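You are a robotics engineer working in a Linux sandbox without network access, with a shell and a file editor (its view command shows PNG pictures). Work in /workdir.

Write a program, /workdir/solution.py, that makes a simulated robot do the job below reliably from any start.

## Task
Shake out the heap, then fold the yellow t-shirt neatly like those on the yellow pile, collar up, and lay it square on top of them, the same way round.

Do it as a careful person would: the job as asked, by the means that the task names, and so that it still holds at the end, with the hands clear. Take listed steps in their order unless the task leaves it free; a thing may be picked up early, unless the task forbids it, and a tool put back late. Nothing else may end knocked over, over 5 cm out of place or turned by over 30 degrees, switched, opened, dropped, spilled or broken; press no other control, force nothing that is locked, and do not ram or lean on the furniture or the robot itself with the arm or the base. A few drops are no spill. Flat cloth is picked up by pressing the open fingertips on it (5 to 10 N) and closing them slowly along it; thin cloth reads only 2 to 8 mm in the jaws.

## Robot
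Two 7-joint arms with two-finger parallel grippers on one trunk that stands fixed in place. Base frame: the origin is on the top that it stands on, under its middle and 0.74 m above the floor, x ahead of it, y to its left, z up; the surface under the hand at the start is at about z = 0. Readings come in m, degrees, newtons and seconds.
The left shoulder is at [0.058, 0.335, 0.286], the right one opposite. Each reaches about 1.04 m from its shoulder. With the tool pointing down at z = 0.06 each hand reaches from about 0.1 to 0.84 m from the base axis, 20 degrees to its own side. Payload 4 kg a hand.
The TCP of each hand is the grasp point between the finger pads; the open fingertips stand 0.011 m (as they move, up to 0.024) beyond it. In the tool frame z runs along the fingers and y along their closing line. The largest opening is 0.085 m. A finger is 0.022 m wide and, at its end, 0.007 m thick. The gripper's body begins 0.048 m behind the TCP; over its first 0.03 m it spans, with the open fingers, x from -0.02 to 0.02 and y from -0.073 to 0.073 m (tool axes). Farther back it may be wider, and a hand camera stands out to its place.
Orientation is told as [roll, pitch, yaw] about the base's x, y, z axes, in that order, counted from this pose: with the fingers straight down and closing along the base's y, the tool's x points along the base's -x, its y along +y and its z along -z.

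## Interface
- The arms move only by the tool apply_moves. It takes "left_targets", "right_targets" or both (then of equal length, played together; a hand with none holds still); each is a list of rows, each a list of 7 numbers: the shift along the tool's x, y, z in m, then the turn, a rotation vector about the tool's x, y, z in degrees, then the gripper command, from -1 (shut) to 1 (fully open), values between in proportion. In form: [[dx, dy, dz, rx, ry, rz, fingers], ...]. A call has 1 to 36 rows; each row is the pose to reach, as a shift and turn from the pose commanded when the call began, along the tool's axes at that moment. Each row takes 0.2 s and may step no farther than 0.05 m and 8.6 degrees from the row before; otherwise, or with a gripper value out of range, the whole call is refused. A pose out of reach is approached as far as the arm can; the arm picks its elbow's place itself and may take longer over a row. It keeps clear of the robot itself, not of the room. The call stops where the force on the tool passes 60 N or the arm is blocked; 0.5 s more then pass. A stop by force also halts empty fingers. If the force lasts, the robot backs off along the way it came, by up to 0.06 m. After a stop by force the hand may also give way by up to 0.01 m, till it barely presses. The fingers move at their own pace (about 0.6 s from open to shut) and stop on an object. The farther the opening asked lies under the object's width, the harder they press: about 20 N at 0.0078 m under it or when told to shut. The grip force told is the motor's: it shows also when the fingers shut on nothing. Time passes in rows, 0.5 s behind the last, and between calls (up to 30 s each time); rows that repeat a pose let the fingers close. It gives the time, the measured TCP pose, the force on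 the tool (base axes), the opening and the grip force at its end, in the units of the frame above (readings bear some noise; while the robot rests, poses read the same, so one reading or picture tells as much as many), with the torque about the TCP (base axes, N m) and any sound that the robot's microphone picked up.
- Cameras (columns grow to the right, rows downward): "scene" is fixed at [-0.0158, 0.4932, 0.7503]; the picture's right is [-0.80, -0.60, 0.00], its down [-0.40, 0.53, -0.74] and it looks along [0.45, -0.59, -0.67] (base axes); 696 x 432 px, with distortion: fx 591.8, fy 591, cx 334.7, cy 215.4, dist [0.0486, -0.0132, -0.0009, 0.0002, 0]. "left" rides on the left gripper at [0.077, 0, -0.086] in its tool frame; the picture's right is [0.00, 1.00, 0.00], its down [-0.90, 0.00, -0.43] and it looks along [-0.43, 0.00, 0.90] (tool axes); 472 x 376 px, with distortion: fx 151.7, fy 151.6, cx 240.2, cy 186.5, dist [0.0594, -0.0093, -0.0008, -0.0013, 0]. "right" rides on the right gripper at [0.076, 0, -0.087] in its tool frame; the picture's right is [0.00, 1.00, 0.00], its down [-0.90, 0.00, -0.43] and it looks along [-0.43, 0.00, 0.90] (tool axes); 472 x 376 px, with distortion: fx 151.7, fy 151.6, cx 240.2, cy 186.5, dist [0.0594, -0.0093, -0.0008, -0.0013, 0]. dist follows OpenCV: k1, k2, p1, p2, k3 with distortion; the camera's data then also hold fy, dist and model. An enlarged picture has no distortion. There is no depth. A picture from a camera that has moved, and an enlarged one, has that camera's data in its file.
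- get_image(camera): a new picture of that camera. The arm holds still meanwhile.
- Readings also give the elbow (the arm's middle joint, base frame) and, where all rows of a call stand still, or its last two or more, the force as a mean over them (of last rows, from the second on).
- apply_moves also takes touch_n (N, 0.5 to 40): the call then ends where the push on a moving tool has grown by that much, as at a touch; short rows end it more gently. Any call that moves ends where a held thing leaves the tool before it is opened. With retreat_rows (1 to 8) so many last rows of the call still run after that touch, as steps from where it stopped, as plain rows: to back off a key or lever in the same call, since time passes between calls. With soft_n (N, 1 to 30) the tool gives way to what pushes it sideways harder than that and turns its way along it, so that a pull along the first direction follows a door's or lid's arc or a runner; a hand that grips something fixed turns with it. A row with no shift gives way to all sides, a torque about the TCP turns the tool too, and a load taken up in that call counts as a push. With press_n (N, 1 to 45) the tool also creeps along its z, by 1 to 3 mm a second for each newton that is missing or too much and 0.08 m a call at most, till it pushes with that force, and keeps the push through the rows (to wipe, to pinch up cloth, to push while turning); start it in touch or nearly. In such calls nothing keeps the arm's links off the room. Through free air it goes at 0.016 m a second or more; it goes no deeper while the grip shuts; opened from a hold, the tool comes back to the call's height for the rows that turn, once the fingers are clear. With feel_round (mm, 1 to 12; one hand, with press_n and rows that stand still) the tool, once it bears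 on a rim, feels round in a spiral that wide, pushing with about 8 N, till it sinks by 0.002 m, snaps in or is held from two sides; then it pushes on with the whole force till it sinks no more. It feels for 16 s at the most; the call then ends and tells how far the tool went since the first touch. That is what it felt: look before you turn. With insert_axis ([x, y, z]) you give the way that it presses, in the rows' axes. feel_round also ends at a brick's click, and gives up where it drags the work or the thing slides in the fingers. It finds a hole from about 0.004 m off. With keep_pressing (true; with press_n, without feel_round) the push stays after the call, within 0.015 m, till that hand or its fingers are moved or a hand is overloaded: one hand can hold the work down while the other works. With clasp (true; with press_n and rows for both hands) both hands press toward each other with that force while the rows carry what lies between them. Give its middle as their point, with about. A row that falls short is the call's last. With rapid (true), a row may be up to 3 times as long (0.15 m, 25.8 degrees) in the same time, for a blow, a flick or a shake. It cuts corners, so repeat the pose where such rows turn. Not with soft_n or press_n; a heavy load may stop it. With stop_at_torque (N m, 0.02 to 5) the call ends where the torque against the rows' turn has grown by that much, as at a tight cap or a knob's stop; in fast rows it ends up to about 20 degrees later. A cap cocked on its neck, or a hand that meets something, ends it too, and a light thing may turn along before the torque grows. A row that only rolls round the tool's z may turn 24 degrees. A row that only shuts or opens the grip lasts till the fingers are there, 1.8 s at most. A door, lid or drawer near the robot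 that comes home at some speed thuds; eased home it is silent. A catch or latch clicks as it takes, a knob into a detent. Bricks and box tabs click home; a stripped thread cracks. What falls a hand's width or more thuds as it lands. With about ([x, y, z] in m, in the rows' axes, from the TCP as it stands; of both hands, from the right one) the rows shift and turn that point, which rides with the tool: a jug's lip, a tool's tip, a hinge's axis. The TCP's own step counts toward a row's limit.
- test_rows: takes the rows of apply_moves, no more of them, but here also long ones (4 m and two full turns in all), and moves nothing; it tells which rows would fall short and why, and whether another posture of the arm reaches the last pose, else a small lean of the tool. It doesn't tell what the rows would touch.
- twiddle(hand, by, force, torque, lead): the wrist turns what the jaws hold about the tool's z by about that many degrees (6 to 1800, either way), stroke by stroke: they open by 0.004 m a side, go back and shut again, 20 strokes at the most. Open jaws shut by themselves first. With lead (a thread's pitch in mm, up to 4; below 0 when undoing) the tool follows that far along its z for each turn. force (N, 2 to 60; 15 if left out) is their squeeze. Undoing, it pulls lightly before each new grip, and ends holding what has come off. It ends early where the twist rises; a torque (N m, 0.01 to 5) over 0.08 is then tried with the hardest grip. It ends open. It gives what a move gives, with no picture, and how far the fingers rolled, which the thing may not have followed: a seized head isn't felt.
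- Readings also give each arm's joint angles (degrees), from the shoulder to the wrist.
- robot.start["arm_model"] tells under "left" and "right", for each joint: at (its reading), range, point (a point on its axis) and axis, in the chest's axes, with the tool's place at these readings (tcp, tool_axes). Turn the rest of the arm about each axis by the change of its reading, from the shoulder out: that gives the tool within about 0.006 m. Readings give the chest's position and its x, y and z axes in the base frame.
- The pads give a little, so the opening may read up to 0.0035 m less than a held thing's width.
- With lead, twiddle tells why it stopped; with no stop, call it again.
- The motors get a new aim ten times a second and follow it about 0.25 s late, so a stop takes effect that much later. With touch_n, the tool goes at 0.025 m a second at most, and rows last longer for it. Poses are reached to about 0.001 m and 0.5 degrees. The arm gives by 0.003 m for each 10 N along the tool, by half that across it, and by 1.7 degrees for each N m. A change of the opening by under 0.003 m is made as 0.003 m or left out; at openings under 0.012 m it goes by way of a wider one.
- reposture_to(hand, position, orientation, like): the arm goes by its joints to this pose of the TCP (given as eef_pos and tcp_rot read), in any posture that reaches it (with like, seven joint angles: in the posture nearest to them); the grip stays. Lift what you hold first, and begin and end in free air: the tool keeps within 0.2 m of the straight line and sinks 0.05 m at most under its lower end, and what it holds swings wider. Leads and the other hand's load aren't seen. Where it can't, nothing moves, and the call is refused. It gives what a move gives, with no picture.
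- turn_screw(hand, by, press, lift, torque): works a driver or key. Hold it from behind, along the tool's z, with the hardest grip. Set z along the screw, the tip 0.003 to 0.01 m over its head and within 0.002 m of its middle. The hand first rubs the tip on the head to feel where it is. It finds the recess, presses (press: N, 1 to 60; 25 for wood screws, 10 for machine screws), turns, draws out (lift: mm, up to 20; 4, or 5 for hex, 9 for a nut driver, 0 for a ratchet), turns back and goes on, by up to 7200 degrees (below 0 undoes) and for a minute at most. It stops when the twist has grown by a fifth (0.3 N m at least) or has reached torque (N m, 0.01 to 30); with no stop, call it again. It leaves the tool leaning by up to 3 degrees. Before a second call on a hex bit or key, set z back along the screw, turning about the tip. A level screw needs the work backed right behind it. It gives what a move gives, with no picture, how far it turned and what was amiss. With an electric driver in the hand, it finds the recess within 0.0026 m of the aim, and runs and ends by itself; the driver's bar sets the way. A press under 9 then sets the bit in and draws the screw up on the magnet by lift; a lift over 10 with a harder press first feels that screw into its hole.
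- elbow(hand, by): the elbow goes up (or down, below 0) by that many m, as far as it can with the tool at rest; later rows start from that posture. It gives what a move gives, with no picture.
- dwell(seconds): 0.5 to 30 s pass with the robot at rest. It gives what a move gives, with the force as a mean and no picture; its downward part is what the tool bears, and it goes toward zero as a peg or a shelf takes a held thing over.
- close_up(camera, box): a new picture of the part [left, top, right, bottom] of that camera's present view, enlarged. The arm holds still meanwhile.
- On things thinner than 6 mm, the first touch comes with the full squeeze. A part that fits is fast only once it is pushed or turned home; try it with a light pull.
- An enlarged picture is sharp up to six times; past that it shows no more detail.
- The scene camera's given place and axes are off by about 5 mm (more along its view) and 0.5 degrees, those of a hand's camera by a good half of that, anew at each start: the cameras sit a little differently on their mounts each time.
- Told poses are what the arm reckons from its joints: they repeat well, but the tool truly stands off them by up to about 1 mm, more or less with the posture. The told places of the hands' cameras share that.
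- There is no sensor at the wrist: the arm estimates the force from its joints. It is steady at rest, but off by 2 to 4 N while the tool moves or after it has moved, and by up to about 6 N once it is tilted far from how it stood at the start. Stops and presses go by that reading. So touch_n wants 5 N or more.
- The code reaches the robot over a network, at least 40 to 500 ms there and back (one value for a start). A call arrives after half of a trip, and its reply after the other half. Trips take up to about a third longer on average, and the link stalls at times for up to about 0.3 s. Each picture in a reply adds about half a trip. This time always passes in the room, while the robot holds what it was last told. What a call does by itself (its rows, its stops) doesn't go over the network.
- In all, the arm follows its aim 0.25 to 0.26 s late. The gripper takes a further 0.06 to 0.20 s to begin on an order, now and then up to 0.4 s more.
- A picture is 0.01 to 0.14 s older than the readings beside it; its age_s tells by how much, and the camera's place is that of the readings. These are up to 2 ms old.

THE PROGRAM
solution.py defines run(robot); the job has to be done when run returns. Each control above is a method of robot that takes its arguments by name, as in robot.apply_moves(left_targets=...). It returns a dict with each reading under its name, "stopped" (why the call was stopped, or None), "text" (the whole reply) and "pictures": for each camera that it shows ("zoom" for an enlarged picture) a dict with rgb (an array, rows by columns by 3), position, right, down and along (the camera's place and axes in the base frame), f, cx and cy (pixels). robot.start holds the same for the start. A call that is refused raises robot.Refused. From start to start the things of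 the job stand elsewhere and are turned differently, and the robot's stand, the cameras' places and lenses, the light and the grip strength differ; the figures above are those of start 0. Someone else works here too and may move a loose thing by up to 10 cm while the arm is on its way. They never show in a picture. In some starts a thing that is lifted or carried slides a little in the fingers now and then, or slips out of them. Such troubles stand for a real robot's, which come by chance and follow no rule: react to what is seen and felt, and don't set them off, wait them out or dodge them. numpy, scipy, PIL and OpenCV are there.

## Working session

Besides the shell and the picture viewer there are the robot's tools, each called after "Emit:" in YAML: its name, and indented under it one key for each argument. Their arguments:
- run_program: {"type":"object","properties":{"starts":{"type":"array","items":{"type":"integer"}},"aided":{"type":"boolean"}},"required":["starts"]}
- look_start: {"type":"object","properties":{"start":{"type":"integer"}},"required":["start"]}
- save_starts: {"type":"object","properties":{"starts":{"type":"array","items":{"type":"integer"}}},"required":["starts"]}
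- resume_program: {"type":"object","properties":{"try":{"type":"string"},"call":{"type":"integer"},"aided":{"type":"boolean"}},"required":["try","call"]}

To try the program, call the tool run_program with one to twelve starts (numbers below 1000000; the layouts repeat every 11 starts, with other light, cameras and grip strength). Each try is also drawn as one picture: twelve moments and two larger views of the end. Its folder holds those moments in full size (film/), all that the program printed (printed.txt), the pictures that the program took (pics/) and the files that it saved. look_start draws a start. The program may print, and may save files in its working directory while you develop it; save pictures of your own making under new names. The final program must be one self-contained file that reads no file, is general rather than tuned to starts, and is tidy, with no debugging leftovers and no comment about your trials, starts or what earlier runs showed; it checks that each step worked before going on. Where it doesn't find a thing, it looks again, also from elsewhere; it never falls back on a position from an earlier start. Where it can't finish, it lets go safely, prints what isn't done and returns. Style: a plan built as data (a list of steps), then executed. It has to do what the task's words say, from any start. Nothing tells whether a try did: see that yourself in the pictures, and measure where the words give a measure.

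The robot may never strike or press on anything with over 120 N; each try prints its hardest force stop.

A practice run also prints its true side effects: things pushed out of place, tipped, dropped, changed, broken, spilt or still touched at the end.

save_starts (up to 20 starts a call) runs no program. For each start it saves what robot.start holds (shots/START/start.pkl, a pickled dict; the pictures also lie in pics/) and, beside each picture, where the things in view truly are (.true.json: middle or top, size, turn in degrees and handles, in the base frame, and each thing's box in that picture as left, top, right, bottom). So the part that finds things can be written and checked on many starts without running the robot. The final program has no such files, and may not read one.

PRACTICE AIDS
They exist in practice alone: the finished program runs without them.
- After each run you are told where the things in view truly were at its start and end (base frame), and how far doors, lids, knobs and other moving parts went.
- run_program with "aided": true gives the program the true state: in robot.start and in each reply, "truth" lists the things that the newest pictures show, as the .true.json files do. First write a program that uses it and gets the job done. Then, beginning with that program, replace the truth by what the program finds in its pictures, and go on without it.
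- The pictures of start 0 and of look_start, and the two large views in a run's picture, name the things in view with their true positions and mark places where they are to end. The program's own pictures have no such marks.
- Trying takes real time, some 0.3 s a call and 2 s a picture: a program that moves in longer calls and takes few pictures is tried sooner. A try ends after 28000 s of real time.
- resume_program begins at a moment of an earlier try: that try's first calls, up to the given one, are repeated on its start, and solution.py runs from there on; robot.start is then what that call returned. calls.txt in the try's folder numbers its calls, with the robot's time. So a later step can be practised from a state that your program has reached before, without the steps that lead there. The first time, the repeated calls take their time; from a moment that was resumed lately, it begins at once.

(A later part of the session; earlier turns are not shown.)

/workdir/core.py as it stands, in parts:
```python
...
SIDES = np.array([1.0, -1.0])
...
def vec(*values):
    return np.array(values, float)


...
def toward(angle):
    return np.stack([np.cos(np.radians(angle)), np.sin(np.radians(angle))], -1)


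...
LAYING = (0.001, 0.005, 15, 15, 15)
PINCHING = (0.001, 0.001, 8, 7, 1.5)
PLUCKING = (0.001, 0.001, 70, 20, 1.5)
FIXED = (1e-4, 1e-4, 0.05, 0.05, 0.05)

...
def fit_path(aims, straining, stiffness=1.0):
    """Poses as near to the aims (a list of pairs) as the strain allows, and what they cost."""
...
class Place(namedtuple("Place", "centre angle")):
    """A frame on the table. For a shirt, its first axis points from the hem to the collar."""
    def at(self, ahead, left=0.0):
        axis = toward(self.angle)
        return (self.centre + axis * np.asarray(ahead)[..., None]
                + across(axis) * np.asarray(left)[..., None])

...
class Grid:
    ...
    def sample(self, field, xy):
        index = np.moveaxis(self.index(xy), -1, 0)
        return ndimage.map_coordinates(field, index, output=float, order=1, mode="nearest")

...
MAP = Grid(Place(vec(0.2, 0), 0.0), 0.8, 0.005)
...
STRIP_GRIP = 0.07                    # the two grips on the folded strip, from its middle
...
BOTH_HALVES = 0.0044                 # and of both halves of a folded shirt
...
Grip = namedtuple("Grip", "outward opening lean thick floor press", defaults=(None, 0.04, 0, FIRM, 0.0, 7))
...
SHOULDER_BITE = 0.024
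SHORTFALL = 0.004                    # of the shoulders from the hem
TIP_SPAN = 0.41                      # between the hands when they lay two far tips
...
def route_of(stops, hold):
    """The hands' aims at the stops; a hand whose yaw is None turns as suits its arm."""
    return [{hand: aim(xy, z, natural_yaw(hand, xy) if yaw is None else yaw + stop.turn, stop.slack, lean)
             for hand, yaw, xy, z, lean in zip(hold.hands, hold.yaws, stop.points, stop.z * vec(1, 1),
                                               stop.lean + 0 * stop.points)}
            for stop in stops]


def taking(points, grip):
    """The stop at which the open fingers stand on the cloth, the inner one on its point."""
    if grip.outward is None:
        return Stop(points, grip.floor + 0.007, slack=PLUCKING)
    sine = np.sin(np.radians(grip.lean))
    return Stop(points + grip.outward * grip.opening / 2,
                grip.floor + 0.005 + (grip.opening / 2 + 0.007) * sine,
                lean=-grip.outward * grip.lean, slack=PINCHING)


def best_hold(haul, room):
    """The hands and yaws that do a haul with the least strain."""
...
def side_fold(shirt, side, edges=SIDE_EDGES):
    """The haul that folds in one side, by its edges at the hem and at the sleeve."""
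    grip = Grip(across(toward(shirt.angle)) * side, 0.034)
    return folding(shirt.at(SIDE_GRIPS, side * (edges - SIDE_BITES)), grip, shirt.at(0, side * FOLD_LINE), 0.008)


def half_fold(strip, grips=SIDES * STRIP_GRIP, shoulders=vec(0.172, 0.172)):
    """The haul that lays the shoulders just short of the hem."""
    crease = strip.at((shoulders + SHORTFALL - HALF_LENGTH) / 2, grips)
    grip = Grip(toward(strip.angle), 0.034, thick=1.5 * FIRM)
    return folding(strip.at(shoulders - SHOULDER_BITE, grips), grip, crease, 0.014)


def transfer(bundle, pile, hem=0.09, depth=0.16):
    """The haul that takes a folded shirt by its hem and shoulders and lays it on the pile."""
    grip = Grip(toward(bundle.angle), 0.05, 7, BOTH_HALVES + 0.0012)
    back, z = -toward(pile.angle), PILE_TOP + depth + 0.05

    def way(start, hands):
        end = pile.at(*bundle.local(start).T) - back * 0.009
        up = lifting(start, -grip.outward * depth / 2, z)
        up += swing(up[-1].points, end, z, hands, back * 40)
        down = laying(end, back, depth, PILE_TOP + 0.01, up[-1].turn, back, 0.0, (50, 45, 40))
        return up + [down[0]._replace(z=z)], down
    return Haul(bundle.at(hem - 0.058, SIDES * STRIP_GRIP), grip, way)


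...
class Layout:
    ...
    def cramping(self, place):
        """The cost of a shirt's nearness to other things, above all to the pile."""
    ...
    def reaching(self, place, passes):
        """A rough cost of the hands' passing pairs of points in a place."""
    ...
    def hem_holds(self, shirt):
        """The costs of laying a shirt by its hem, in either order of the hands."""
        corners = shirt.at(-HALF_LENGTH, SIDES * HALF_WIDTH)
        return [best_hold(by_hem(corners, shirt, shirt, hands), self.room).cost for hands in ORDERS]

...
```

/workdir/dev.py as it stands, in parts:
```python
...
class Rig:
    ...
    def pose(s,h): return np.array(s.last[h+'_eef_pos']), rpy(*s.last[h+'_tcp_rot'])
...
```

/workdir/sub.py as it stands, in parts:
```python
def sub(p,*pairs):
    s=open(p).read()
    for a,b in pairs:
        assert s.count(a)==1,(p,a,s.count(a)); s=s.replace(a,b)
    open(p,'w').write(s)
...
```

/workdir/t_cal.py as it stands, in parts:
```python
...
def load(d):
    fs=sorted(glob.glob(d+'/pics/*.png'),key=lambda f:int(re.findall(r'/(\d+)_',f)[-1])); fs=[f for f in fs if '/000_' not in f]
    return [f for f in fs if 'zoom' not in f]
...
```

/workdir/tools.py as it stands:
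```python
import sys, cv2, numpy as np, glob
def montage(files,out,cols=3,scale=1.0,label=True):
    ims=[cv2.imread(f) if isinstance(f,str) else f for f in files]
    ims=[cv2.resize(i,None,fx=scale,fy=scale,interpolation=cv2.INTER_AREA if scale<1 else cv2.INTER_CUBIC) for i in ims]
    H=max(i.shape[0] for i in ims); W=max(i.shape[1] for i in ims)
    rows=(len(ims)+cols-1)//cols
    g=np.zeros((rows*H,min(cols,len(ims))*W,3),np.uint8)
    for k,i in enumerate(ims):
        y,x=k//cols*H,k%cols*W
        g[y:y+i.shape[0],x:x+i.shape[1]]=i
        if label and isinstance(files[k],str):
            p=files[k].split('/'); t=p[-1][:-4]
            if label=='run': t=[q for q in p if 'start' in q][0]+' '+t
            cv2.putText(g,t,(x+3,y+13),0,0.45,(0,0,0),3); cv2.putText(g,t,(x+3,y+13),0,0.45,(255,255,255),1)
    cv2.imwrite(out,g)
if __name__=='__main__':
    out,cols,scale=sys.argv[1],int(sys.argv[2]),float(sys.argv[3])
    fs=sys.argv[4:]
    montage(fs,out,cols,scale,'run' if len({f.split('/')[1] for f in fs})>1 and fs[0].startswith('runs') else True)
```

View /workdir/tmp/m.png

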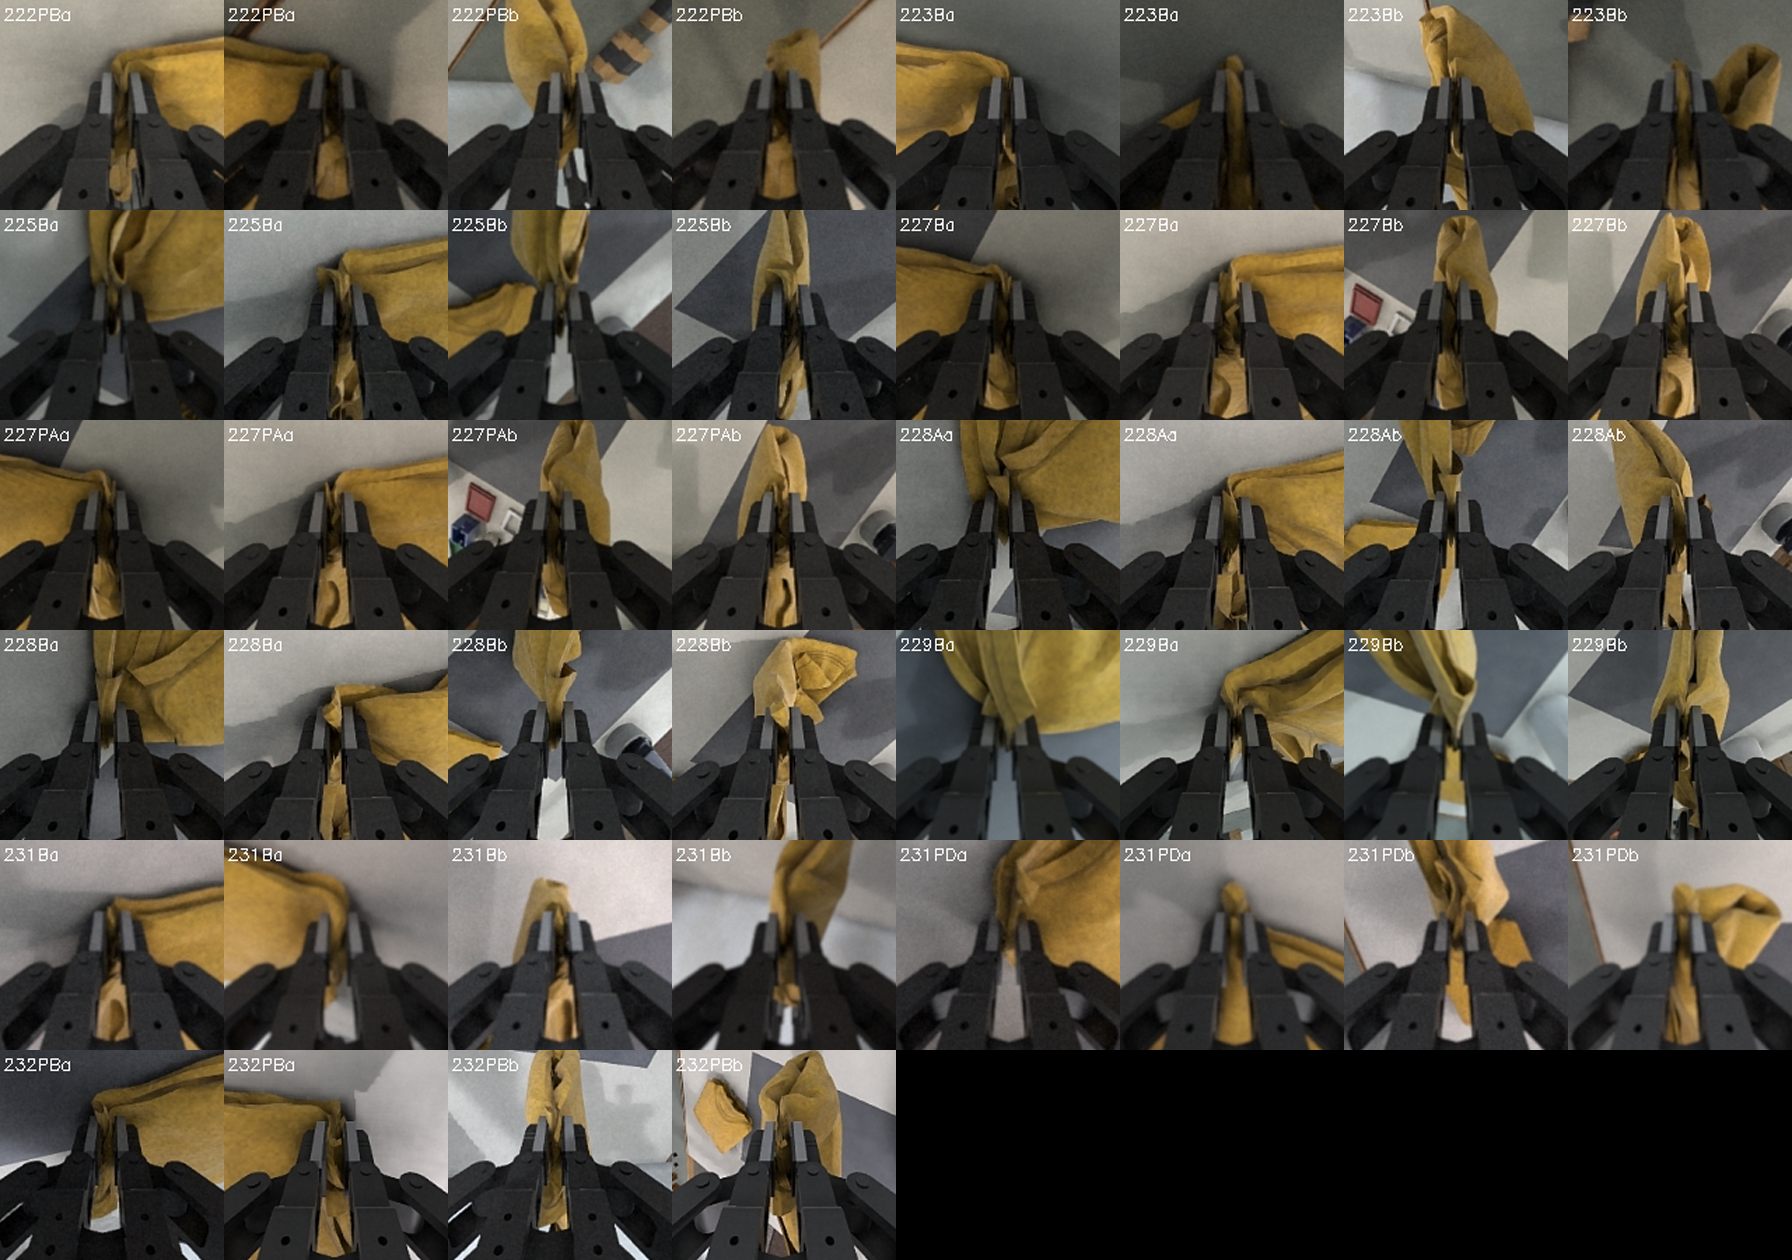

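```bash
cd /workdir && tail -32 runs/037_start231/log.txt | sed -E 's/ F\[[^]]*\]//g' | cut -c1-260 | grep -v truth; for k in 221 224 226; do echo == $k; grep -E '^(== STEP|!|< (hem_lay|turn|face_of|lies_flat|sleeve_area|find_hem)|> take)' runs/037_start$k/log.txt | cut -c1-130 | awk '{print}' | tail -42 | cut -c1-100 | grep -E -v '^< (find_hem|sleeve)' | tail -30; done
```

```text
< look O([0.253, 0.159],0.0301,True)
> rectangle 
< rectangle (P([0.254, 0.16],8),[0.191, 0.175])
< neckline_contrast 0.05957079
< neckline_contrast 0.011571407
< neckline_contrast 0.013689995
< neckline_contrast 0.013590336
> rectangle 
< rectangle (P([0.254, 0.16],8),[0.191, 0.175])
< as_folded P([0.254, 0.16],8)
> take [[0.448, 0.206], [0.587, 0.188]] ([0.145, 0.989],0.0550,10,0.0010,0.0000,7) (57.9347,(0,1),[171.674, 171.674]) 
  strain 2.4 bend- 6 at 14.7 of 16 [[0.452, 0.234, 0.032, 196.227, 9.725, -5.222], [0.591, 0.215, 0.031, 199.136, 13.936, 4.552]]
  #187 apply 23  t404.2 (11s)  l [0.448,0.239,0.034] w0.0552 J[-10,38,-21,124,8,13,-37] e0.62 | r [0.586,0.214,0.034] w0.0556 J[60,71,33,40,-21,61,-20] e0.42 |
  #188 apply 12 {'press_n': 7} t407.2 (37s)  l [0.451,0.224,0.029] w0.0076 J[-7,38,-19,124,8,11,-39] e0.62 | r [0.586,0.203,0.031] w0.0084 J[61,70,32,45,-21,57,-18] e0.43 |
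< take [[0.454, 0.22], [0.594, 0.204]]
  strain 2.0 bend- 6 at 0.0 of 6 [[0.454, 0.22, 0.005, 203.522, 7.527, -11.225], [0.594, 0.204, 0.009, 203.469, 17.455, 1.544]]
  #191 apply 12  t410.4 (37s)  l [0.436,0.146,0.274] w0.0068 J[3,11,-32,104,15,55,-23] e0.70 | r [0.581,0.124,0.27] w0.0076 J[49,50,31,41,-30,83,-36] e0.56 |
  drift 5 of 10 3.1 bend+ 5 [[-21.0, 33.0, -46.0, 93.0, 1.0, 97.0, 54.0], [53.0, 49.0, 32.0, 55.0, -47.0, 114.0, -115.0]]
  #194 apply 14  t414.3 (38s)  l [0.333,0.226,0.276] w0.0068 J[-18,30,-44,91,2,95,41] e0.65 | r [0.383,0.094,0.276] w0.0068 J[50,50,31,49,-45,112,-103] e0.56 |
  drift 0 of 5 3.1 bend+ 5 [[-22.0, 34.0, -48.0, 93.0, 2.0, 97.0, 53.0], [53.0, 49.0, 32.0, 55.0, -47.0, 114.0, -115.0]]
  #195 elbow 0 {'hand': 'left', 'by': 0.024039084428528864} t416.2 (16s)  l [0.332,0.225,0.276] w0.0068 J[1,24,-14,92,-7,96,55] e0.67 | r [0.383,0.094,0.276] w0.0068 J[50,49,32,49,-45,112,-103] e0.56 |
  #196 elbow 0 {'hand': 'right', 'by': 0.011745911027928543} t417.4 (12s)  l [0.333,0.225,0.275] w0.0068 J[1,25,-14,92,-7,96,55] e0.67 | r [0.383,0.094,0.276] w0.0068 J[46,48,20,49,-38,109,-107] e0.56 |
  #197 apply 10  t420.0 (24s)  l [0.153,0.214,0.23] w0.0064 J[-4,20,-20,123,-15,82,71] e0.68 | r [0.178,0.071,0.23] w0.0068 J[56,43,16,83,-43,101,-116] e0.59 |
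  #198 apply 11  t422.8 (33s)  l [0.312,0.238,0.081] w0.0064 J[-4,43,-14,108,-5,64,75] e0.59 | r [0.339,0.094,0.079] w0.0068 J[49,65,20,58,-41,98,-110] e0.46 |
  #199 apply 3  t424.0 (12s)  l [0.296,0.236,0.092] w0.0404 J[-4,40,-15,111,-6,64,74] e0.61 | r [0.324,0.093,0.092] w0.0396 J[50,62,20,62,-40,97,-110] e0.48 |
  #200 apply 4  t425.4 (8s)  l [0.32,0.241,0.186] w0.0404 J[-4,32,-14,102,-7,81,74] e0.65 | r [0.352,0.092,0.182] w0.0396 J[47,58,19,52,-40,109,-116] e0.51 |
> look [0.254, 0.16] 0.1700 0.0550 
  #201 apply 14  t429.1 (3s)  l [0.238,0.206,0.343] w0.0404 J[5,-14,-21,110,-5,82,42] e0.69 | r [0.271,-0.381,0.403] w0.0396 J[32,-18,30,101,8,94,-1] e0.69 |
< look O([0.252, 0.16],0.0299,True)
  #204 apply 2  t430.4 (1s)  l [0.164,0.177,0.343] w0.0404 J[8,-21,-29,113,-10,86,33] e0.68 | r [0.271,-0.381,0.403] w0.0396 J[32,-17,30,101,9,95,-1] e0.69 |
== 221
== STEP find the pile and the heap t 0.0
== STEP shake out the heap t 23.6
> take [[0.275, 0.055]] (None,0.0550,0,0.0010,0.0330,0) (0.1599,(0),(None)) 
== STEP spread the shirt face down t 75.3
> take [[0.488, 0.142]] (None,0.0400,0,0.0010,0.0000,7) (0.7886,(0),(None)) 
> take [[0.531, 0.24], [0.272, 0.028]] (None,0.0400,0,0.0010,0.0000,7) (11.3901,(0,1),(None,None)) 
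> take [[0.32, 0.213], [0.642, 0.173]] (None,0.0400,0,0.0010,0.0000,7) (16.1415,(1,0),(None,None)) 
< hem_lay (137.5658,Haul(0, 1)->[[0.43, 0.42], [0.21, 0.29]])
> take [[0.266, 0.203], [0.351, 0.005]] ([[-0.375, 0.927], [0.375, -0.927]],0.0320,0,0.0010,0.0000,7
< hem_lay (131.1252,Haul(0, 1)->[[0.43, 0.42], [0.21, 0.29]])
> take [[0.416, 0.412], [0.224, 0.293]] ([[0.87, 0.494], [-0.87, -0.494]],0.0320,0,0.0010,0.0000,7) 
> take [[0.555, 0.148]] (None,0.0400,0,0.0010,0.0000,7) (0.9291,(0),(None)) 
> take [[0.502, 0.269]] (None,0.0400,0,0.0010,0.0000,7) (0.6938,(0),(None)) 
> take [[0.604, 0.147], [0.273, 0.017]] (None,0.0400,0,0.0010,0.0000,7) (11.7217,(0,1),(None,None)) 
> take [[0.425, 0.318], [0.247, 0.272]] (None,0.0400,0,0.0010,0.0000,7) (34.4113,(0,1),(None,None)) 
> take [[0.294, 0.319], [0.568, 0.124]] (None,0.0400,0,0.0010,0.0000,7) (12.3830,(0,1),(None,None)) 
> take [[0.648, 0.179]] (None,0.0400,0,0.0010,0.0000,7) (1.7025,(0),(None)) 
> take [[0.595, 0.198]] (None,0.0400,0,0.0010,0.0000,7) (1.0961,(0),(None)) 
> take [[0.523, 0.237], [0.264, 0.013]] (None,0.0400,0,0.0010,0.0000,7) (11.3904,(0,1),(None,None)) 
< hem_lay (141.8972,Haul(1, 0)->[[0.6, 0.16], [0.47, 0.38]])
> take [[0.621, 0.172], [0.449, 0.246]] ([[0.914, -0.406], [-0.914, 0.406]],0.0320,0,0.0010,0.0000,7
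> take [[0.377, 0.002]] (None,0.0400,0,0.0010,0.0000,7) (0.7943,(0),(None)) 
> take [[0.624, 0.22], [0.257, 0.016]] (None,0.0400,0,0.0010,0.0000,7) (11.7220,(0,1),(None,None)) 
> take [[0.437, 0.362], [0.306, -0.016]] (None,0.0400,0,0.0010,0.0000,7) (17.9459,(0,1),(None,None))
! play SystemError('dev time cap')
!! STEP spread the shirt face down SystemError('dev time cap')
== 224
> take [[0.596, 0.053], [0.348, -0.215]] (None,0.0400,0,0.0010,0.0000,7) (6.0323,(0,1),(None,None)) 
< hem_lay (51.8093,Haul(1, 0)->[[0.58, -0.05], [0.39, 0.14]])
> take [[0.55, -0.13], [0.562, 0.096]] ([[-0.044, -0.999], [0.044, 0.999]],0.0320,0,0.0010,0.0000,7)
< face_of 0
< lies_flat True
< hem_lay (19.1211,Haul(1, 0)->[[0.58, -0.05], [0.39, 0.14]])
== STEP fold in one side t 278.2
> take [[0.57, -0.043], [0.404, -0.256]] ([0.696, -0.718],0.0340,0,0.0010,0.0000,7) (2.8021,(0,1),[2
== STEP see that one side is folded t 299.4
== STEP fold in the other side t 302.8
> take [[0.406, 0.126], [0.199, -0.045]] ([-0.696, 0.718],0.0340,0,0.0010,0.0000,7) (1.3369,(0,1),[2
== STEP see that both sides are folded t 315.1
== STEP fold the collar down to the hem t 318.4
> take [[0.293, -0.229], [0.207, -0.137]] ([-0.716, -0.698],0.0340,0,0.0015,0.0000,7) (8.2916,(1,0),
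! check_hold Trouble('a hand has lost its cloth')
!! STEP fold the collar down to the hem Trouble('a hand has lost its cloth')
== STEP see that both sides are folded t 333.8
!! STEP see that both sides are folded Trouble('a side is not folded straight')
== STEP spread the shirt face down t 345.0
> take [[0.326, -0.04], [0.54, -0.001]] (None,0.0400,0,0.0010,0.0000,7) (5.9496,(1,0),(None,None)) 
> take [[0.553, 0.008], [0.314, 0.124]] (None,0.0400,0,0.0010,0.0000,7) (5.9890,(1,0),(None,None)) 
> take [[0.574, -0.125], [0.615, 0.023]] (None,0.0400,0,0.0010,0.0000,7) (9.4312,(1,0),(None,None)) 
! play Trouble('stopped in row 2 (left hand): the held thing left the tool; the commanded pose is no
> take [[0.4, -0.142]] (None,0.0400,0,0.0010,0.0000,7) (1.1758,(1),(None)) 
> take [[0.431, 0.156], [0.395, -0.216]] (None,0.0400,0,0.0010,0.0000,7) (5.9503,(0,1),(None,None)) 
> take [[0.554, -0.097], [0.334, 0.191]] (None,0.0400,0,0.0010,0.0000,7) (6.0402,(1,0),(None,None)) 
< hem_lay (51.8070,Haul(1, 0)->[[0.58, -0.05], [0.39, 0.14]])
> take [[0.564, -0.15], [0.582, 0.076]] ([[-0.067, -0.998], [0.067, 0.998]],0.0320,0,0.0010,0.0000,7
! play SystemError('dev time cap')
!! STEP spread the shirt face down SystemError('dev time cap')
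== 226
== STEP find the pile and the heap t 0.0
== STEP shake out the heap t 20.3
> take [[0.24, -0.186]] (None,0.0550,0,0.0010,0.0330,0) (1.8621,(0),(None)) 
== STEP spread the shirt face down t 68.6
> take [[0.245, -0.158]] (None,0.0400,0,0.0010,0.0000,7) (3.8155,(0),(None)) 
> take [[0.516, -0.132], [0.251, -0.219]] (None,0.0400,0,0.0010,0.0000,7) (8.5096,(0,1),(None,None))
> take [[0.481, 0.014], [0.311, -0.245]] (None,0.0400,0,0.0010,0.0000,7) (8.1326,(0,1),(None,None)) 
< hem_lay (518.0679,Haul(1, 0)->[[0.58, 0.25], [0.36, 0.38]])
> take [[0.641, -0.166], [0.512, -0.024]] (None,0.0400,0,0.0010,0.0000,7) (89.2580,(1,0),(None,None)
! go Trouble('the arms found no way')
< hem_lay (468.5213,Haul(0, 1)->[[0.4, 0.08], [0.14, 0.08]])
> take [[0.514, -0.03], [0.306, -0.123]] ([[0.904, 0.428], [-0.904, -0.428]],0.0320,0,0.0010,0.0000,
< face_of 1
< lies_flat False
< hem_lay (821.0457,Haul(1, 0)->[[0.42, -0.19], [0.67, -0.13]])
< turn (495.8401,Haul(1, 0)->[[0.08, -0.17], [0.46, -0.17]])
> take [[0.274, -0.299], [0.136, 0.086]] (None,0.0400,0,0.0010,0.0000,7) (31.4351,(1,0),(None,None))
< hem_lay (253.1689,Haul(1, 0)->[[0.58, 0.25], [0.36, 0.38]])
> take [[0.422, 0.04], [0.188, 0.058]] ([[0.996, -0.087], [-0.996, 0.087]],0.0320,0,0.0010,0.0000,7)
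> take [[0.429, -0.009], [0.24, 0.052]] (None,0.0400,0,0.0010,0.0000,7) (9.3814,(1,0),(None,None)) 
> take [[0.449, 0.091], [0.346, -0.27]] (None,0.0400,0,0.0010,0.0000,7) (8.3501,(0,1),(None,None)) 
> take [[0.682, -0.154]] (None,0.0400,0,0.0010,0.0000,7) (10.4665,(0),(None)) 
> take [[0.599, -0.107], [0.232, -0.2]] (None,0.0400,0,0.0010,0.0000,7) (9.3239,(0,1),(None,None)) 
> take [[0.463, -0.041], [0.29, -0.25]] (None,0.0400,0,0.0010,0.0000,7) (8.3597,(0,1),(None,None)) 
> take [[0.508, 0.055], [0.348, -0.262]] (None,0.0400,0,0.0010,0.0000,7) (17.8058,(0,1),(None,None))
< hem_lay (518.8828,Haul(0, 1)->[[0.4, 0.08], [0.14, 0.08]])
> take [[0.394, -0.059], [0.308, -0.242]] ([[0.431, 0.903], [-0.431, -0.903]],0.0320,0,0.0010,0.0000
! play SystemError('dev time cap')
!! STEP spread the shirt face down SystemError('dev time cap')
```

```bash
cd /workdir && export OMP_NUM_THREADS=1 OPENBLAS_NUM_THREADS=1 && python3 - <<'E'
import glob,cv2
from tools import montage
ims=[]
for k in (221,226):
    ims+=[cv2.imread(f) for f in sorted(glob.glob(f'runs/037_start{k}/v??.png'))[2:]]
for k in (228,223,229):
    fs=sorted(glob.glob(f'runs/037_start{k}/v??.png'))
    n=__import__('pickle').load(open(f'runs/037_start{k}/res.pkl','rb'))[0]['n']
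    ims+=[cv2.imread(f) for f in fs[n-4:n]]
montage(ims,'tmp/m.png',10,.6)
E
```

```text
(no output)
```

View /workdir/tmp/m.png

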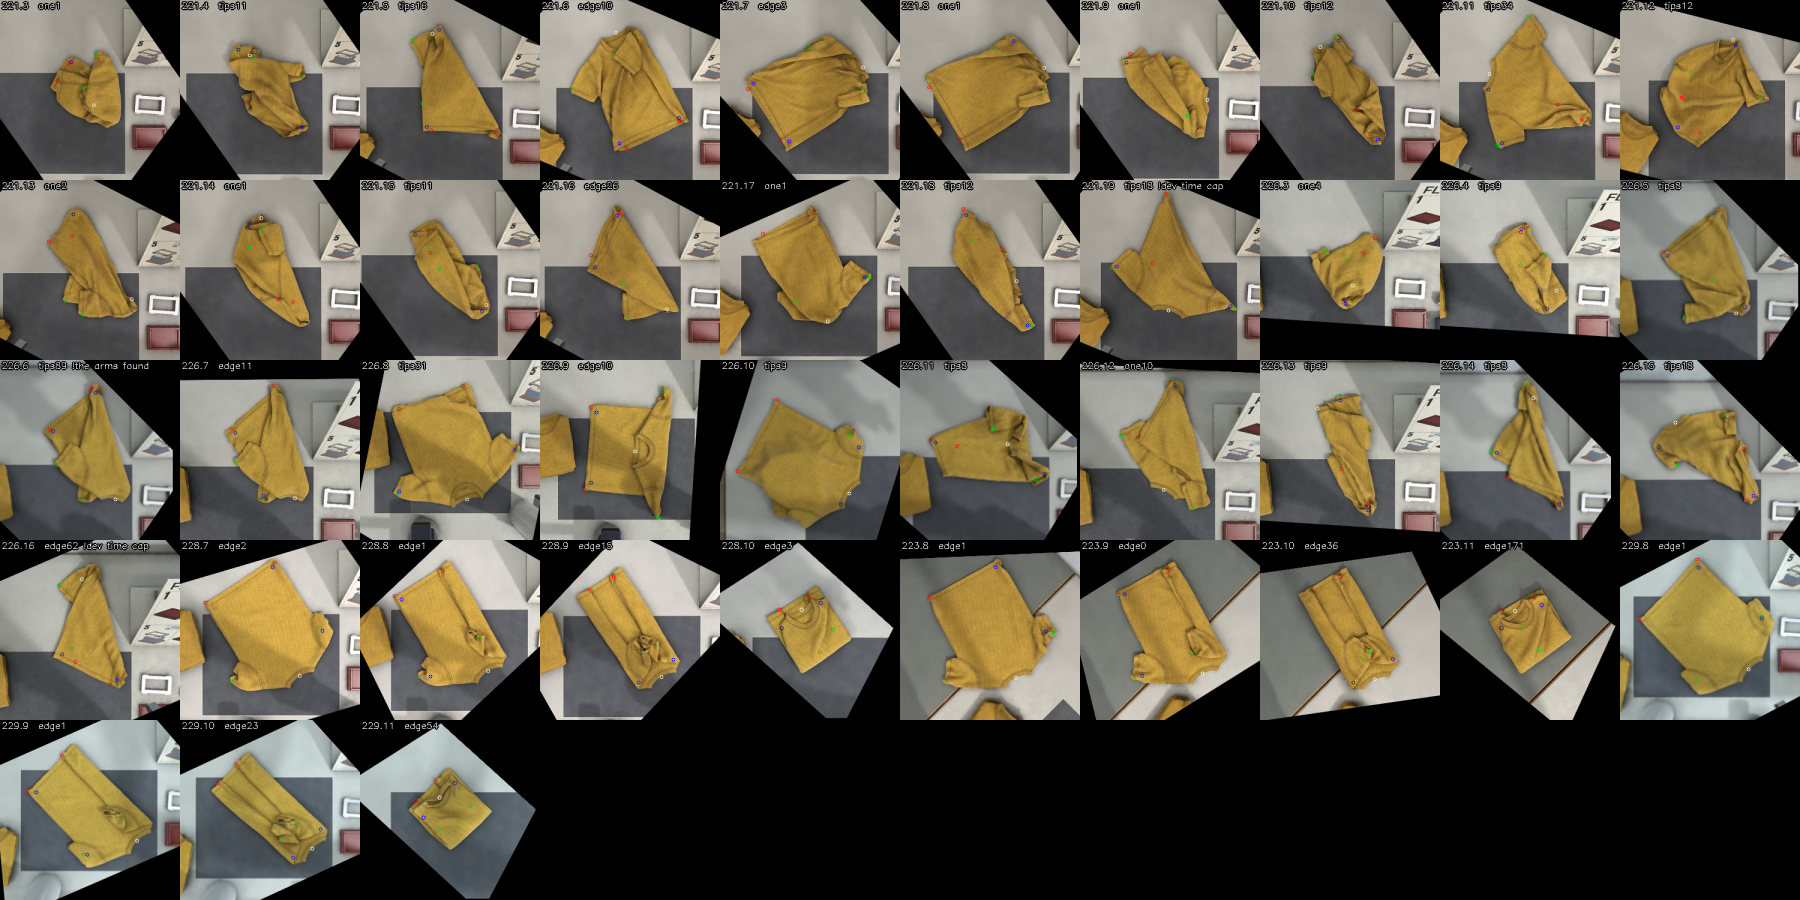

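```bash
cd /workdir && export OMP_NUM_THREADS=1 OPENBLAS_NUM_THREADS=1; cat t_lay.py; tail -2 runs/035_start206/calls.txt | cut -c1-120; for k in 199 203 204; do tail -1 runs/035_start$k/calls.txt | cut -c1-60; done; mkdir -p tmp/lay035 && cp tmp/lay?.pkl tmp/lay10.pkl tmp/lay035/ && cat > t_tr.py <<'E'
"""cost of finishing at the stored places for several transfer grips"""
import pickle,sys,core,multiprocessing as mp
from core import *
def make(opening,lean,inner):
    def tr(bundle,pile,hem=.09,depth=.16):
        h=OLD(bundle,pile,hem,depth); return h._replace(points=bundle.at(hem-inner,SIDES*STRIP_GRIP),grip=h.grip._replace(opening=opening,lean=lean))
    return tr
OLD=core.transfer
def one(k):
    L=pickle.load(open(f'tmp/lay035/lay{k}.pkl','rb')); tot=L.flat[0]+L.hems.min(0); out=f'layout {k}\n'
    for i in np.argsort(tot)[:3]:
        s=L.places[i]; b=Place(s.at(-.105),s.angle+180); out+=f'  {s.centre.round(2)} {s.angle} tot {tot[i]:.0f}:'
        for v in ((.05,7,.058),(.064,7,.056),(.064,10,.056),(.064,14,.056)):
            h=make(*v)(b,L.pile); hold=best_hold(h,L.room)
            st=route_of([taking(h.points,h.grip)],hold)[0]; p,_=fit_path([[st[0],st[1]]],partial(strain,room=L.room))
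            out+=f'  {hold.cost:.0f}(yaw {abs(p[0,:,3]-[st[0].pose[3],st[1].pose[3]]).max():.0f})'
        out+='\n'
    return out
if __name__=='__main__': print(''.join(mp.Pool(2).map(one,range(11),1)))
E
time python3 t_tr.py
```

```text
import sys,pickle,time
from core import *
from tools import montage
rooms=pickle.load(open('tmp/rooms.pkl','rb')); outs=[]
def px(xy): i=MAP.index(xy); return np.round(np.stack([320-i[...,1],320-i[...,0]],-1)*1.5).astype('i4')
def draw(vis,p,col):
    half=[(-0.195,0.146),(0.035,0.146),(0.02,0.2),(0.105,0.235),(0.155,0.122),(0.195,0.05)]
    pts=np.array([p.at(a,b) for a,b in half]+[p.at(a,-b) for a,b in half[::-1]]); cv2.polylines(vis,[px(pts)],True,col,1)
def one(k):
    room,pile,heap=rooms[k]; pile=Place(*pile); t=time.time(); L=Layout(room,pile); pickle.dump(L,open(f'tmp/lay{k}.pkl','wb'))
    s=f'{k} {time.time()-t:.0f}s n{len(L.places)} zone {L.zone.centre.round(2)} {L.zone.angle} cramp {L.cramping(L.zone).item():.0f} tips {best_hold(by_tips(L.zone.at(TIP_LINE,SIDES*.205),L.zone.centre,L.zone),room).cost:.0f}'
    vis=np.zeros(room.table.shape+(3,),'u1'); vis[room.from_clutter>0]=(70,90,70); vis[room.from_walls<0]=(60,60,120); vis[room.from_tall<0]=(0,0,255)
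    vis=cv2.resize(vis[::-1,::-1],None,fx=1.5,fy=1.5); draw(vis,L.zone,(255,255,255))
    for o,col in ((0,(0,255,255)),(1,(255,0,255))):
        cs=L.hems[o]+L.flat[0]; i=cs.argmin(); p=L.places[i]; s+=f' | o{o} {cs.min():.0f} up{(L.hems[o]+L.flat[1]).min():.0f} {p.centre.round(2)} {p.angle}'; draw(vis,p,col)
        hs=[side_fold(p, side) for side in SIDES]+[half_fold(p), transfer(Place(p.at(-.105),p.angle+180), pile)]
        s+=f' cr{L.cramping(p).item():.0f} hem{L.hems[o,i]:.0f} sh{L.sleeves[o,i]:.0f} '+str([round(best_hold(h,room).cost) for h in hs])
    cv2.arrowedLine(vis,px(pile.centre),px(pile.at(0.1)),(0,255,255))
    for q in SHOULDERS: cv2.circle(vis,px(q[:2]),15,(255,255,255))
    cv2.putText(vis,str(k),(45,70),0,.6,(255,255,255))
    return s,vis[50:310,40:400]
if __name__=='__main__':
    import multiprocessing as mp
    res=mp.Pool(2).map(one,[int(a) for a in sys.argv[1:]] or sorted(rooms),1)
    for s,_ in res: print(s)
    montage([v for _,v in res],'tmp/m.png',4,1)
939 2229.8 s apply_moves
940 2231.3 s apply_moves
502 1216.7 s close_up
568 1560.0 s close_up
538 1363.0 s close_up
layout 0
  [ 0.38 -0.12] 210 tot 29:  4(yaw 1)  4(yaw 1)  4(yaw 1)  4(yaw 2)
  [ 0.46 -0.03] 240 tot 47:  12(yaw 2)  16(yaw 6)  23(yaw 13)  32(yaw 20)
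  [ 0.51 -0.06] 180 tot 55:  5(yaw 6)  7(yaw 8)  17(yaw 14)  31(yaw 21)
layout 1
  [0.33 0.16] 225 tot 58:  17(yaw 18)  21(yaw 24)  27(yaw 27)  35(yaw 34)
  [0.38 0.17] 210 tot 61:  18(yaw 20)  23(yaw 23)  33(yaw 29)  97(yaw 34)
  [0.34 0.18] 150 tot 88:  9(yaw 10)  12(yaw 15)  15(yaw 18)  30(yaw 22)
layout 2
  [0.48 0.13] 105 tot 23:  4(yaw 1)  4(yaw 1)  4(yaw 2)  7(yaw 4)
  [0.46 0.09] 90 tot 27:  5(yaw 1)  6(yaw 3)  7(yaw 6)  12(yaw 8)
  [0.47 0.06] 150 tot 42:  6(yaw 4)  10(yaw 9)  20(yaw 17)  47(yaw 30)
layout 3
  [0.51 0.16] 105 tot 33:  4(yaw 1)  3(yaw 1)  4(yaw 2)  7(yaw 5)
  [ 0.39 -0.04] 240 tot 38:  6(yaw 1)  6(yaw 1)  6(yaw 1)  9(yaw 3)
  [0.42 0.  ] 255 tot 46:  15(yaw 7)  18(yaw 15)  17(yaw 11)  20(yaw 12)
layout 4
  [ 0.35 -0.08] 225 tot 22:  4(yaw 1)  4(yaw 1)  4(yaw 1)  4(yaw 2)
  [ 0.38 -0.11] 210 tot 23:  4(yaw 1)  4(yaw 1)  4(yaw 1)  4(yaw 2)
  [ 0.4  -0.05] 240 tot 23:  4(yaw 1)  4(yaw 1)  4(yaw 1)  7(yaw 3)
layout 5
  [ 0.49 -0.07] 180 tot 35:  3(yaw 2)  4(yaw 3)  7(yaw 8)  17(yaw 16)
  [ 0.43 -0.06] 240 tot 37:  4(yaw 1)  4(yaw 1)  6(yaw 2)  13(yaw 5)
  [ 0.36 -0.13] 225 tot 37:  4(yaw 1)  4(yaw 1)  4(yaw 1)  4(yaw 2)
layout 6
  [ 0.37 -0.09] 195 tot 115:  4(yaw 0)  4(yaw 0)  4(yaw 0)  4(yaw 0)
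  [ 0.44 -0.03] 225 tot 120:  6(yaw 2)  8(yaw 2)  15(yaw 9)  26(yaw 18)
  [0.5 0. ] 105 tot 238:  55(yaw 24)  170(yaw 27)  293(yaw 26)  597(yaw 29)
layout 7
  [ 0.34 -0.07] 210 tot 43:  13(yaw 1)  14(yaw 1)  14(yaw 1)  14(yaw 2)
  [ 0.37 -0.04] 195 tot 43:  13(yaw 0)  13(yaw 0)  13(yaw 0)  13(yaw 0)
  [ 0.3  -0.06] 255 tot 50:  19(yaw 2)  19(yaw 2)  19(yaw 3)  19(yaw 4)
layout 8
  [ 0.38 -0.05] 195 tot 46:  6(yaw 1)  6(yaw 1)  6(yaw 1)  6(yaw 2)
  [ 0.45 -0.06] 180 tot 62:  6(yaw 1)  6(yaw 2)  12(yaw 5)  32(yaw 14)
  [ 0.44 -0.04] 285 tot 69:  16(yaw 11)  18(yaw 11)  22(yaw 12)  49(yaw 13)
layout 9
  [0.41 0.23] 120 tot 52:  9(yaw 1)  9(yaw 1)  10(yaw 2)  24(yaw 4)
  [0.32 0.16] 225 tot 54:  21(yaw 16)  24(yaw 18)  29(yaw 23)  37(yaw 31)
  [0.38 0.16] 210 tot 58:  20(yaw 18)  23(yaw 19)  28(yaw 24)  36(yaw 30)
layout 10
  [ 0.39 -0.07] 195 tot 50:  5(yaw 0)  5(yaw 1)  5(yaw 1)  5(yaw 2)
  [ 0.25 -0.07] 255 tot 92:  12(yaw 2)  12(yaw 2)  12(yaw 3)  12(yaw 5)
  [ 0.33 -0.11] 210 tot 104:  5(yaw 1)  5(yaw 1)  5(yaw 1)  5(yaw 2)

real	0m15.021s
user	0m28.124s
sys	0m0.168s
```

```bash
cd /workdir && export OMP_NUM_THREADS=1 OPENBLAS_NUM_THREADS=1 && cat > ed.py <<'E'
from sub import *
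sub('src/b_arms.py',("PINCHING = (0.001, 0.001, 8, 7, 1.5)\n","PINCHING = (0.001, 0.001, 8, 7, 1.5)\nSCOOPING = (0.001, 0.001, 4, 3, 1.5)\n"))
sub('src/f_haul.py',
("SHORTFALL = 0.004 ","SHORTFALL = 0.014 "),
("lean=-grip.outward * grip.lean, slack=PINCHING)","lean=-grip.outward * grip.lean, slack=SCOOPING if grip.lean else PINCHING)"),
('''    """The haul that takes a folded shirt by its hem and shoulders and lays it on the pile."""
    grip = Grip(toward(bundle.angle), 0.05, 7, BOTH_HALVES + 0.0012)
''','''    """The haul that takes a folded shirt by its hem and shoulders and lays it on the pile.

    The outer fingers stand on the table and slide under the hem, so that no pleat is made.
    """
    grip = Grip(toward(bundle.angle), 0.065, 10, BOTH_HALVES + 0.0012)
'''),
("- back * 0.009","- back * 0.002"),
("hem - 0.058","hem - 0.055"),
("hem=0.09, depth=0.16","hem=0.09, depth=0.155"))
E
python3 ed.py && ./build.sh && python3 - <<'E'
import pickle
from core import *
room,pile,c,L=pickle.load(open('runs/037_start226/room.pkl','rb'))
tot=L.flat[0]+L.hems.min(0)
for i in np.argsort(tot)[:5]:
    p=L.places[i]; hs=[side_fold(p, side) for side in SIDES]+[half_fold(p), transfer(Place(p.at(-.105),p.angle+180), pile)]
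    print(p.centre.round(2),p.angle,round(tot[i]),L.hems[:,i].round(),L.cramping(p).round(),[round(best_hold(h,room).cost) for h in hs])
E
time python3 t_lay.py
```

```text
[0.38 0.16] 240 255 [10000.    11.] [145.] [4, 5, 24, 537]
[ 0.36 -0.07] 195 319 [10000.    10.] [33.] [18, 567, 41, 4]
[ 0.27 -0.1 ] 270 383 [ 10. 166.] [59.] [9, 50, 34, 481]
[ 0.31 -0.06] 180 400 [10000.    33.] [66.] [40, 1906, 56, 4]
[0.38 0.1 ] 165 401 [1.e+04 1.e+00] [132.] [86, 7274, 10000, 4]
0 24s n18 zone [ 0.48 -0.02] 30 cramp 7 tips 6 | o0 96 up99 [0.53 0.02] 270 cr4 hem14 sh55 [15, 3, 16, 180] | o1 33 up123 [ 0.38 -0.12] 210 cr4 hem1 sh12 [9, 1, 10, 8]
1 33s n18 zone [0.43 0.21] 315 cramp 3 tips 11 | o0 134 up220 [0.39 0.16] 60 cr23 hem15 sh658 [6, 9, 43, 39] | o1 138 up216 [0.34 0.18] 150 cr26 hem6 sh247 [5, 16, 23, 61]
2 24s n18 zone [0.47 0.16] 315 cramp 0 tips 2 | o0 33 up69 [0.48 0.13] 105 cr1 hem13 sh12 [2, 3, 5, 9] | o1 27 up76 [0.48 0.13] 105 cr1 hem7 sh14 [2, 3, 5, 9]
3 24s n18 zone [0.49 0.19] 165 cramp 0 tips 2 | o0 52 up89 [0.51 0.16] 105 cr1 hem22 sh21 [3, 11, 6, 10] | o1 39 up100 [0.51 0.16] 105 cr1 hem9 sh630 [3, 11, 6, 10]
4 19s n18 zone [ 0.47 -0.01] 180 cramp 0 tips 5 | o0 61 up99 [0.46 0.03] 270 cr0 hem6 sh50 [5, 3, 6, 143] | o1 26 up83 [ 0.35 -0.08] 225 cr4 hem3 sh7 [3, 2, 6, 8]
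5 24s n18 zone [0.46 0.37] 345 cramp 0 tips 5 | o0 135 up120 [0.52 0.12] 285 cr19 hem4 sh197 [83, 4, 7, 305] | o1 41 up150 [ 0.36 -0.13] 225 cr17 hem3 sh119 [5, 2, 5, 9]
6 27s n18 zone [ 0.43 -0.09] 285 cramp 45 tips 10 | o0 466 up312 [ 0.31 -0.1 ] 75 cr47 hem92 sh101 [25, 96, 680, 5507] | o1 114 up350 [ 0.37 -0.09] 195 cr31 hem4 sh676 [28, 5, 41, 4]
7 21s n18 zone [ 0.36 -0.02] 195 cramp 8 tips 7 | o0 67 up105 [ 0.3  -0.06] 255 cr8 hem10 sh12 [5, 7, 5, 33] | o1 47 up108 [ 0.37 -0.04] 195 cr1 hem1 sh8 [2, 1, 26, 17]
8 24s n18 zone [ 0.43 -0.05] 285 cramp 5 tips 7 | o0 93 up107 [ 0.48 -0.01] 90 cr14 hem5 sh10 [2, 28, 18, 224] | o1 45 up129 [ 0.38 -0.05] 195 cr9 hem1 sh15 [2, 2, 24, 6]
9 26s n18 zone [0.34 0.21] 135 cramp 0 tips 2 | o0 85 up94 [0.41 0.23] 120 cr0 hem33 sh23 [7, 17, 13, 15] | o1 57 up114 [0.41 0.23] 120 cr0 hem5 sh162 [7, 17, 13, 15]
10 25s n18 zone [ 0.44 -0.08] 285 cramp 41 tips 12 | o0 91 up165 [ 0.25 -0.07] 255 cr15 hem6 sh27 [11, 45, 12, 39] | o1 50 up166 [ 0.39 -0.07] 195 cr11 hem3 sh145 [8, 1, 23, 5]
real	2m32.069s
user	4m45.653s
sys	0m0.231s
```

```bash
cd /workdir && export OMP_NUM_THREADS=1 OPENBLAS_NUM_THREADS=1 && python3 - <<'E'
import pickle,glob,collections
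from core import *
res=collections.defaultdict(list)
for f in sorted(glob.glob('runs/03[3-7]_start*/room.pkl')):
    k=int(f.split('start')[1].split('/')[0]); room,pile,c,L=pickle.load(open(f,'rb')); tot=L.flat[0]+L.hems.min(0); i=tot.argmin(); p=L.places[i]
    d=[float(MAP.sample(room.from_pile,np.atleast_2d(p.at(-.177,s*.146)))[0]) for s in SIDES]
    res[k%11].append(f"{k}:{tot[i]:.0f}({p.centre[0]:.2f},{p.centre[1]:.2f},{p.angle},d{min(d):.3f})")
for k in sorted(res): print(k,*res[k])
room,pile,c,L=pickle.load(open('runs/037_start226/room.pkl','rb'))
for dx in (-.02,-.01,0,.01):
  for dy in (0,-.01,-.02,-.03):
    p=Place(vec(.36+dx,-.07+dy),195); hs=[side_fold(p, side) for side in SIDES]+[half_fold(p), transfer(Place(p.at(-.105),p.angle+180), pile)]
    print(p.centre.round(2),L.cramping(p).round(),L.reaching(p,L.FOLDING).round(),[round(best_hold(h,room).cost) for h in hs],np.round(L.hem_holds(p)),[MAP.sample(room.from_pile,np.atleast_2d(p.at(a,-b))).round(3) for a,b in ((-.177,.146),(.09,.19))])
E
```

```text
0 187:30(0.38,-0.11,210,d0.099) 209:31(0.39,-0.11,210,d0.108) 220:28(0.38,-0.12,210,d0.095) 231:27(0.39,-0.11,210,d0.107)
1 188:49(0.39,0.21,120,d0.299) 210:46(0.39,0.21,120,d0.299) 221:81(0.38,0.18,210,d0.136) 232:55(0.40,0.21,120,d0.290)
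2 189:57(0.47,0.08,90,d0.168) 211:25(0.48,0.13,105,d0.183) 222:38(0.48,0.13,105,d0.184)
3 190:36(0.51,0.16,105,d0.220) 212:39(0.51,0.16,105,d0.221) 223:119(0.47,0.10,75,d0.107)
4 191:24(0.40,-0.05,240,d0.092) 213:23(0.40,-0.05,240,d0.092) 224:19(0.36,-0.08,225,d0.112)
5 192:30(0.43,-0.06,240,d0.042) 214:34(0.43,-0.06,240,d0.040) 225:33(0.36,-0.11,225,d0.050)
6 193:228(0.27,-0.10,270,d0.050) 215:226(0.27,-0.10,270,d0.052) 226:255(0.38,0.16,240,d0.087)
7 194:43(0.34,-0.07,210,d0.038) 216:43(0.34,-0.07,210,d0.036) 227:43(0.34,-0.07,210,d0.035)
8 195:43(0.34,-0.05,210,d0.029) 217:40(0.34,-0.05,210,d0.030) 228:38(0.34,-0.06,210,d0.037)
9 185:50(0.41,0.23,120,d0.388) 196:52(0.32,0.16,225,d0.082) 218:52(0.32,0.16,225,d0.081) 229:79(0.33,0.16,225,d0.091)
10 186:53(0.40,-0.07,195,d0.060) 219:50(0.40,-0.07,195,d0.060) 230:53(0.40,-0.07,195,d0.058)
[ 0.34 -0.07] [32.] [51.] [17, 1, 58, 4] [10000.    14.] [array([0.044]), array([0.025])]
[ 0.34 -0.08] [25.] [61.] [28, 1, 53, 4] [10000.    21.] [array([0.042]), array([0.027])]
[ 0.34 -0.09] [22.] [76.] [55, 1, 56, 4] [10000.    37.] [array([0.044]), array([0.029])]
[ 0.34 -0.1 ] [27.] [94.] [202, 2, 60, 7] [10000.   132.] [array([0.053]), array([0.031])]
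[ 0.35 -0.07] [32.] [46.] [17, 14, 46, 4] [10000.    12.] [array([0.054]), array([0.015])]
[ 0.35 -0.08] [25.] [57.] [30, 1, 48, 4] [10000.    20.] [array([0.052]), array([0.017])]
[ 0.35 -0.09] [23.] [73.] [45, 1, 51, 4] [10000.    36.] [array([0.05]), array([0.019])]
[ 0.35 -0.1 ] [28.] [92.] [78, 1, 55, 7] [10000.    62.] [array([0.055]), array([0.026])]
[ 0.36 -0.07] [33.] [41.] [18, 567, 41, 4] [10000.    10.] [array([0.064]), array([0.005])]
[ 0.36 -0.08] [29.] [52.] [30, 376, 44, 4] [10000.    17.] [array([0.062]), array([0.009])]
[ 0.36 -0.09] [26.] [68.] [46, 52, 47, 4] [10000.    31.] [array([0.06]), array([0.018])]
[ 0.36 -0.1 ] [27.] [88.] [70, 1, 52, 6] [10000.    57.] [array([0.059]), array([0.028])]
[ 0.37 -0.07] [38.] [36.] [18, 1871, 42, 4] [1.e+04 8.e+00] [array([0.073]), array([0.001])]
[ 0.37 -0.08] [35.] [48.] [31, 648, 45, 4] [10000.    13.] [array([0.071]), array([0.01])]
[ 0.37 -0.09] [29.] [63.] [47, 4, 46, 4] [10000.    26.] [array([0.069]), array([0.02])]
[ 0.37 -0.1 ] [33.] [82.] [65, 2, 50, 5] [10000.    49.] [array([0.067]), array([0.03])]
```

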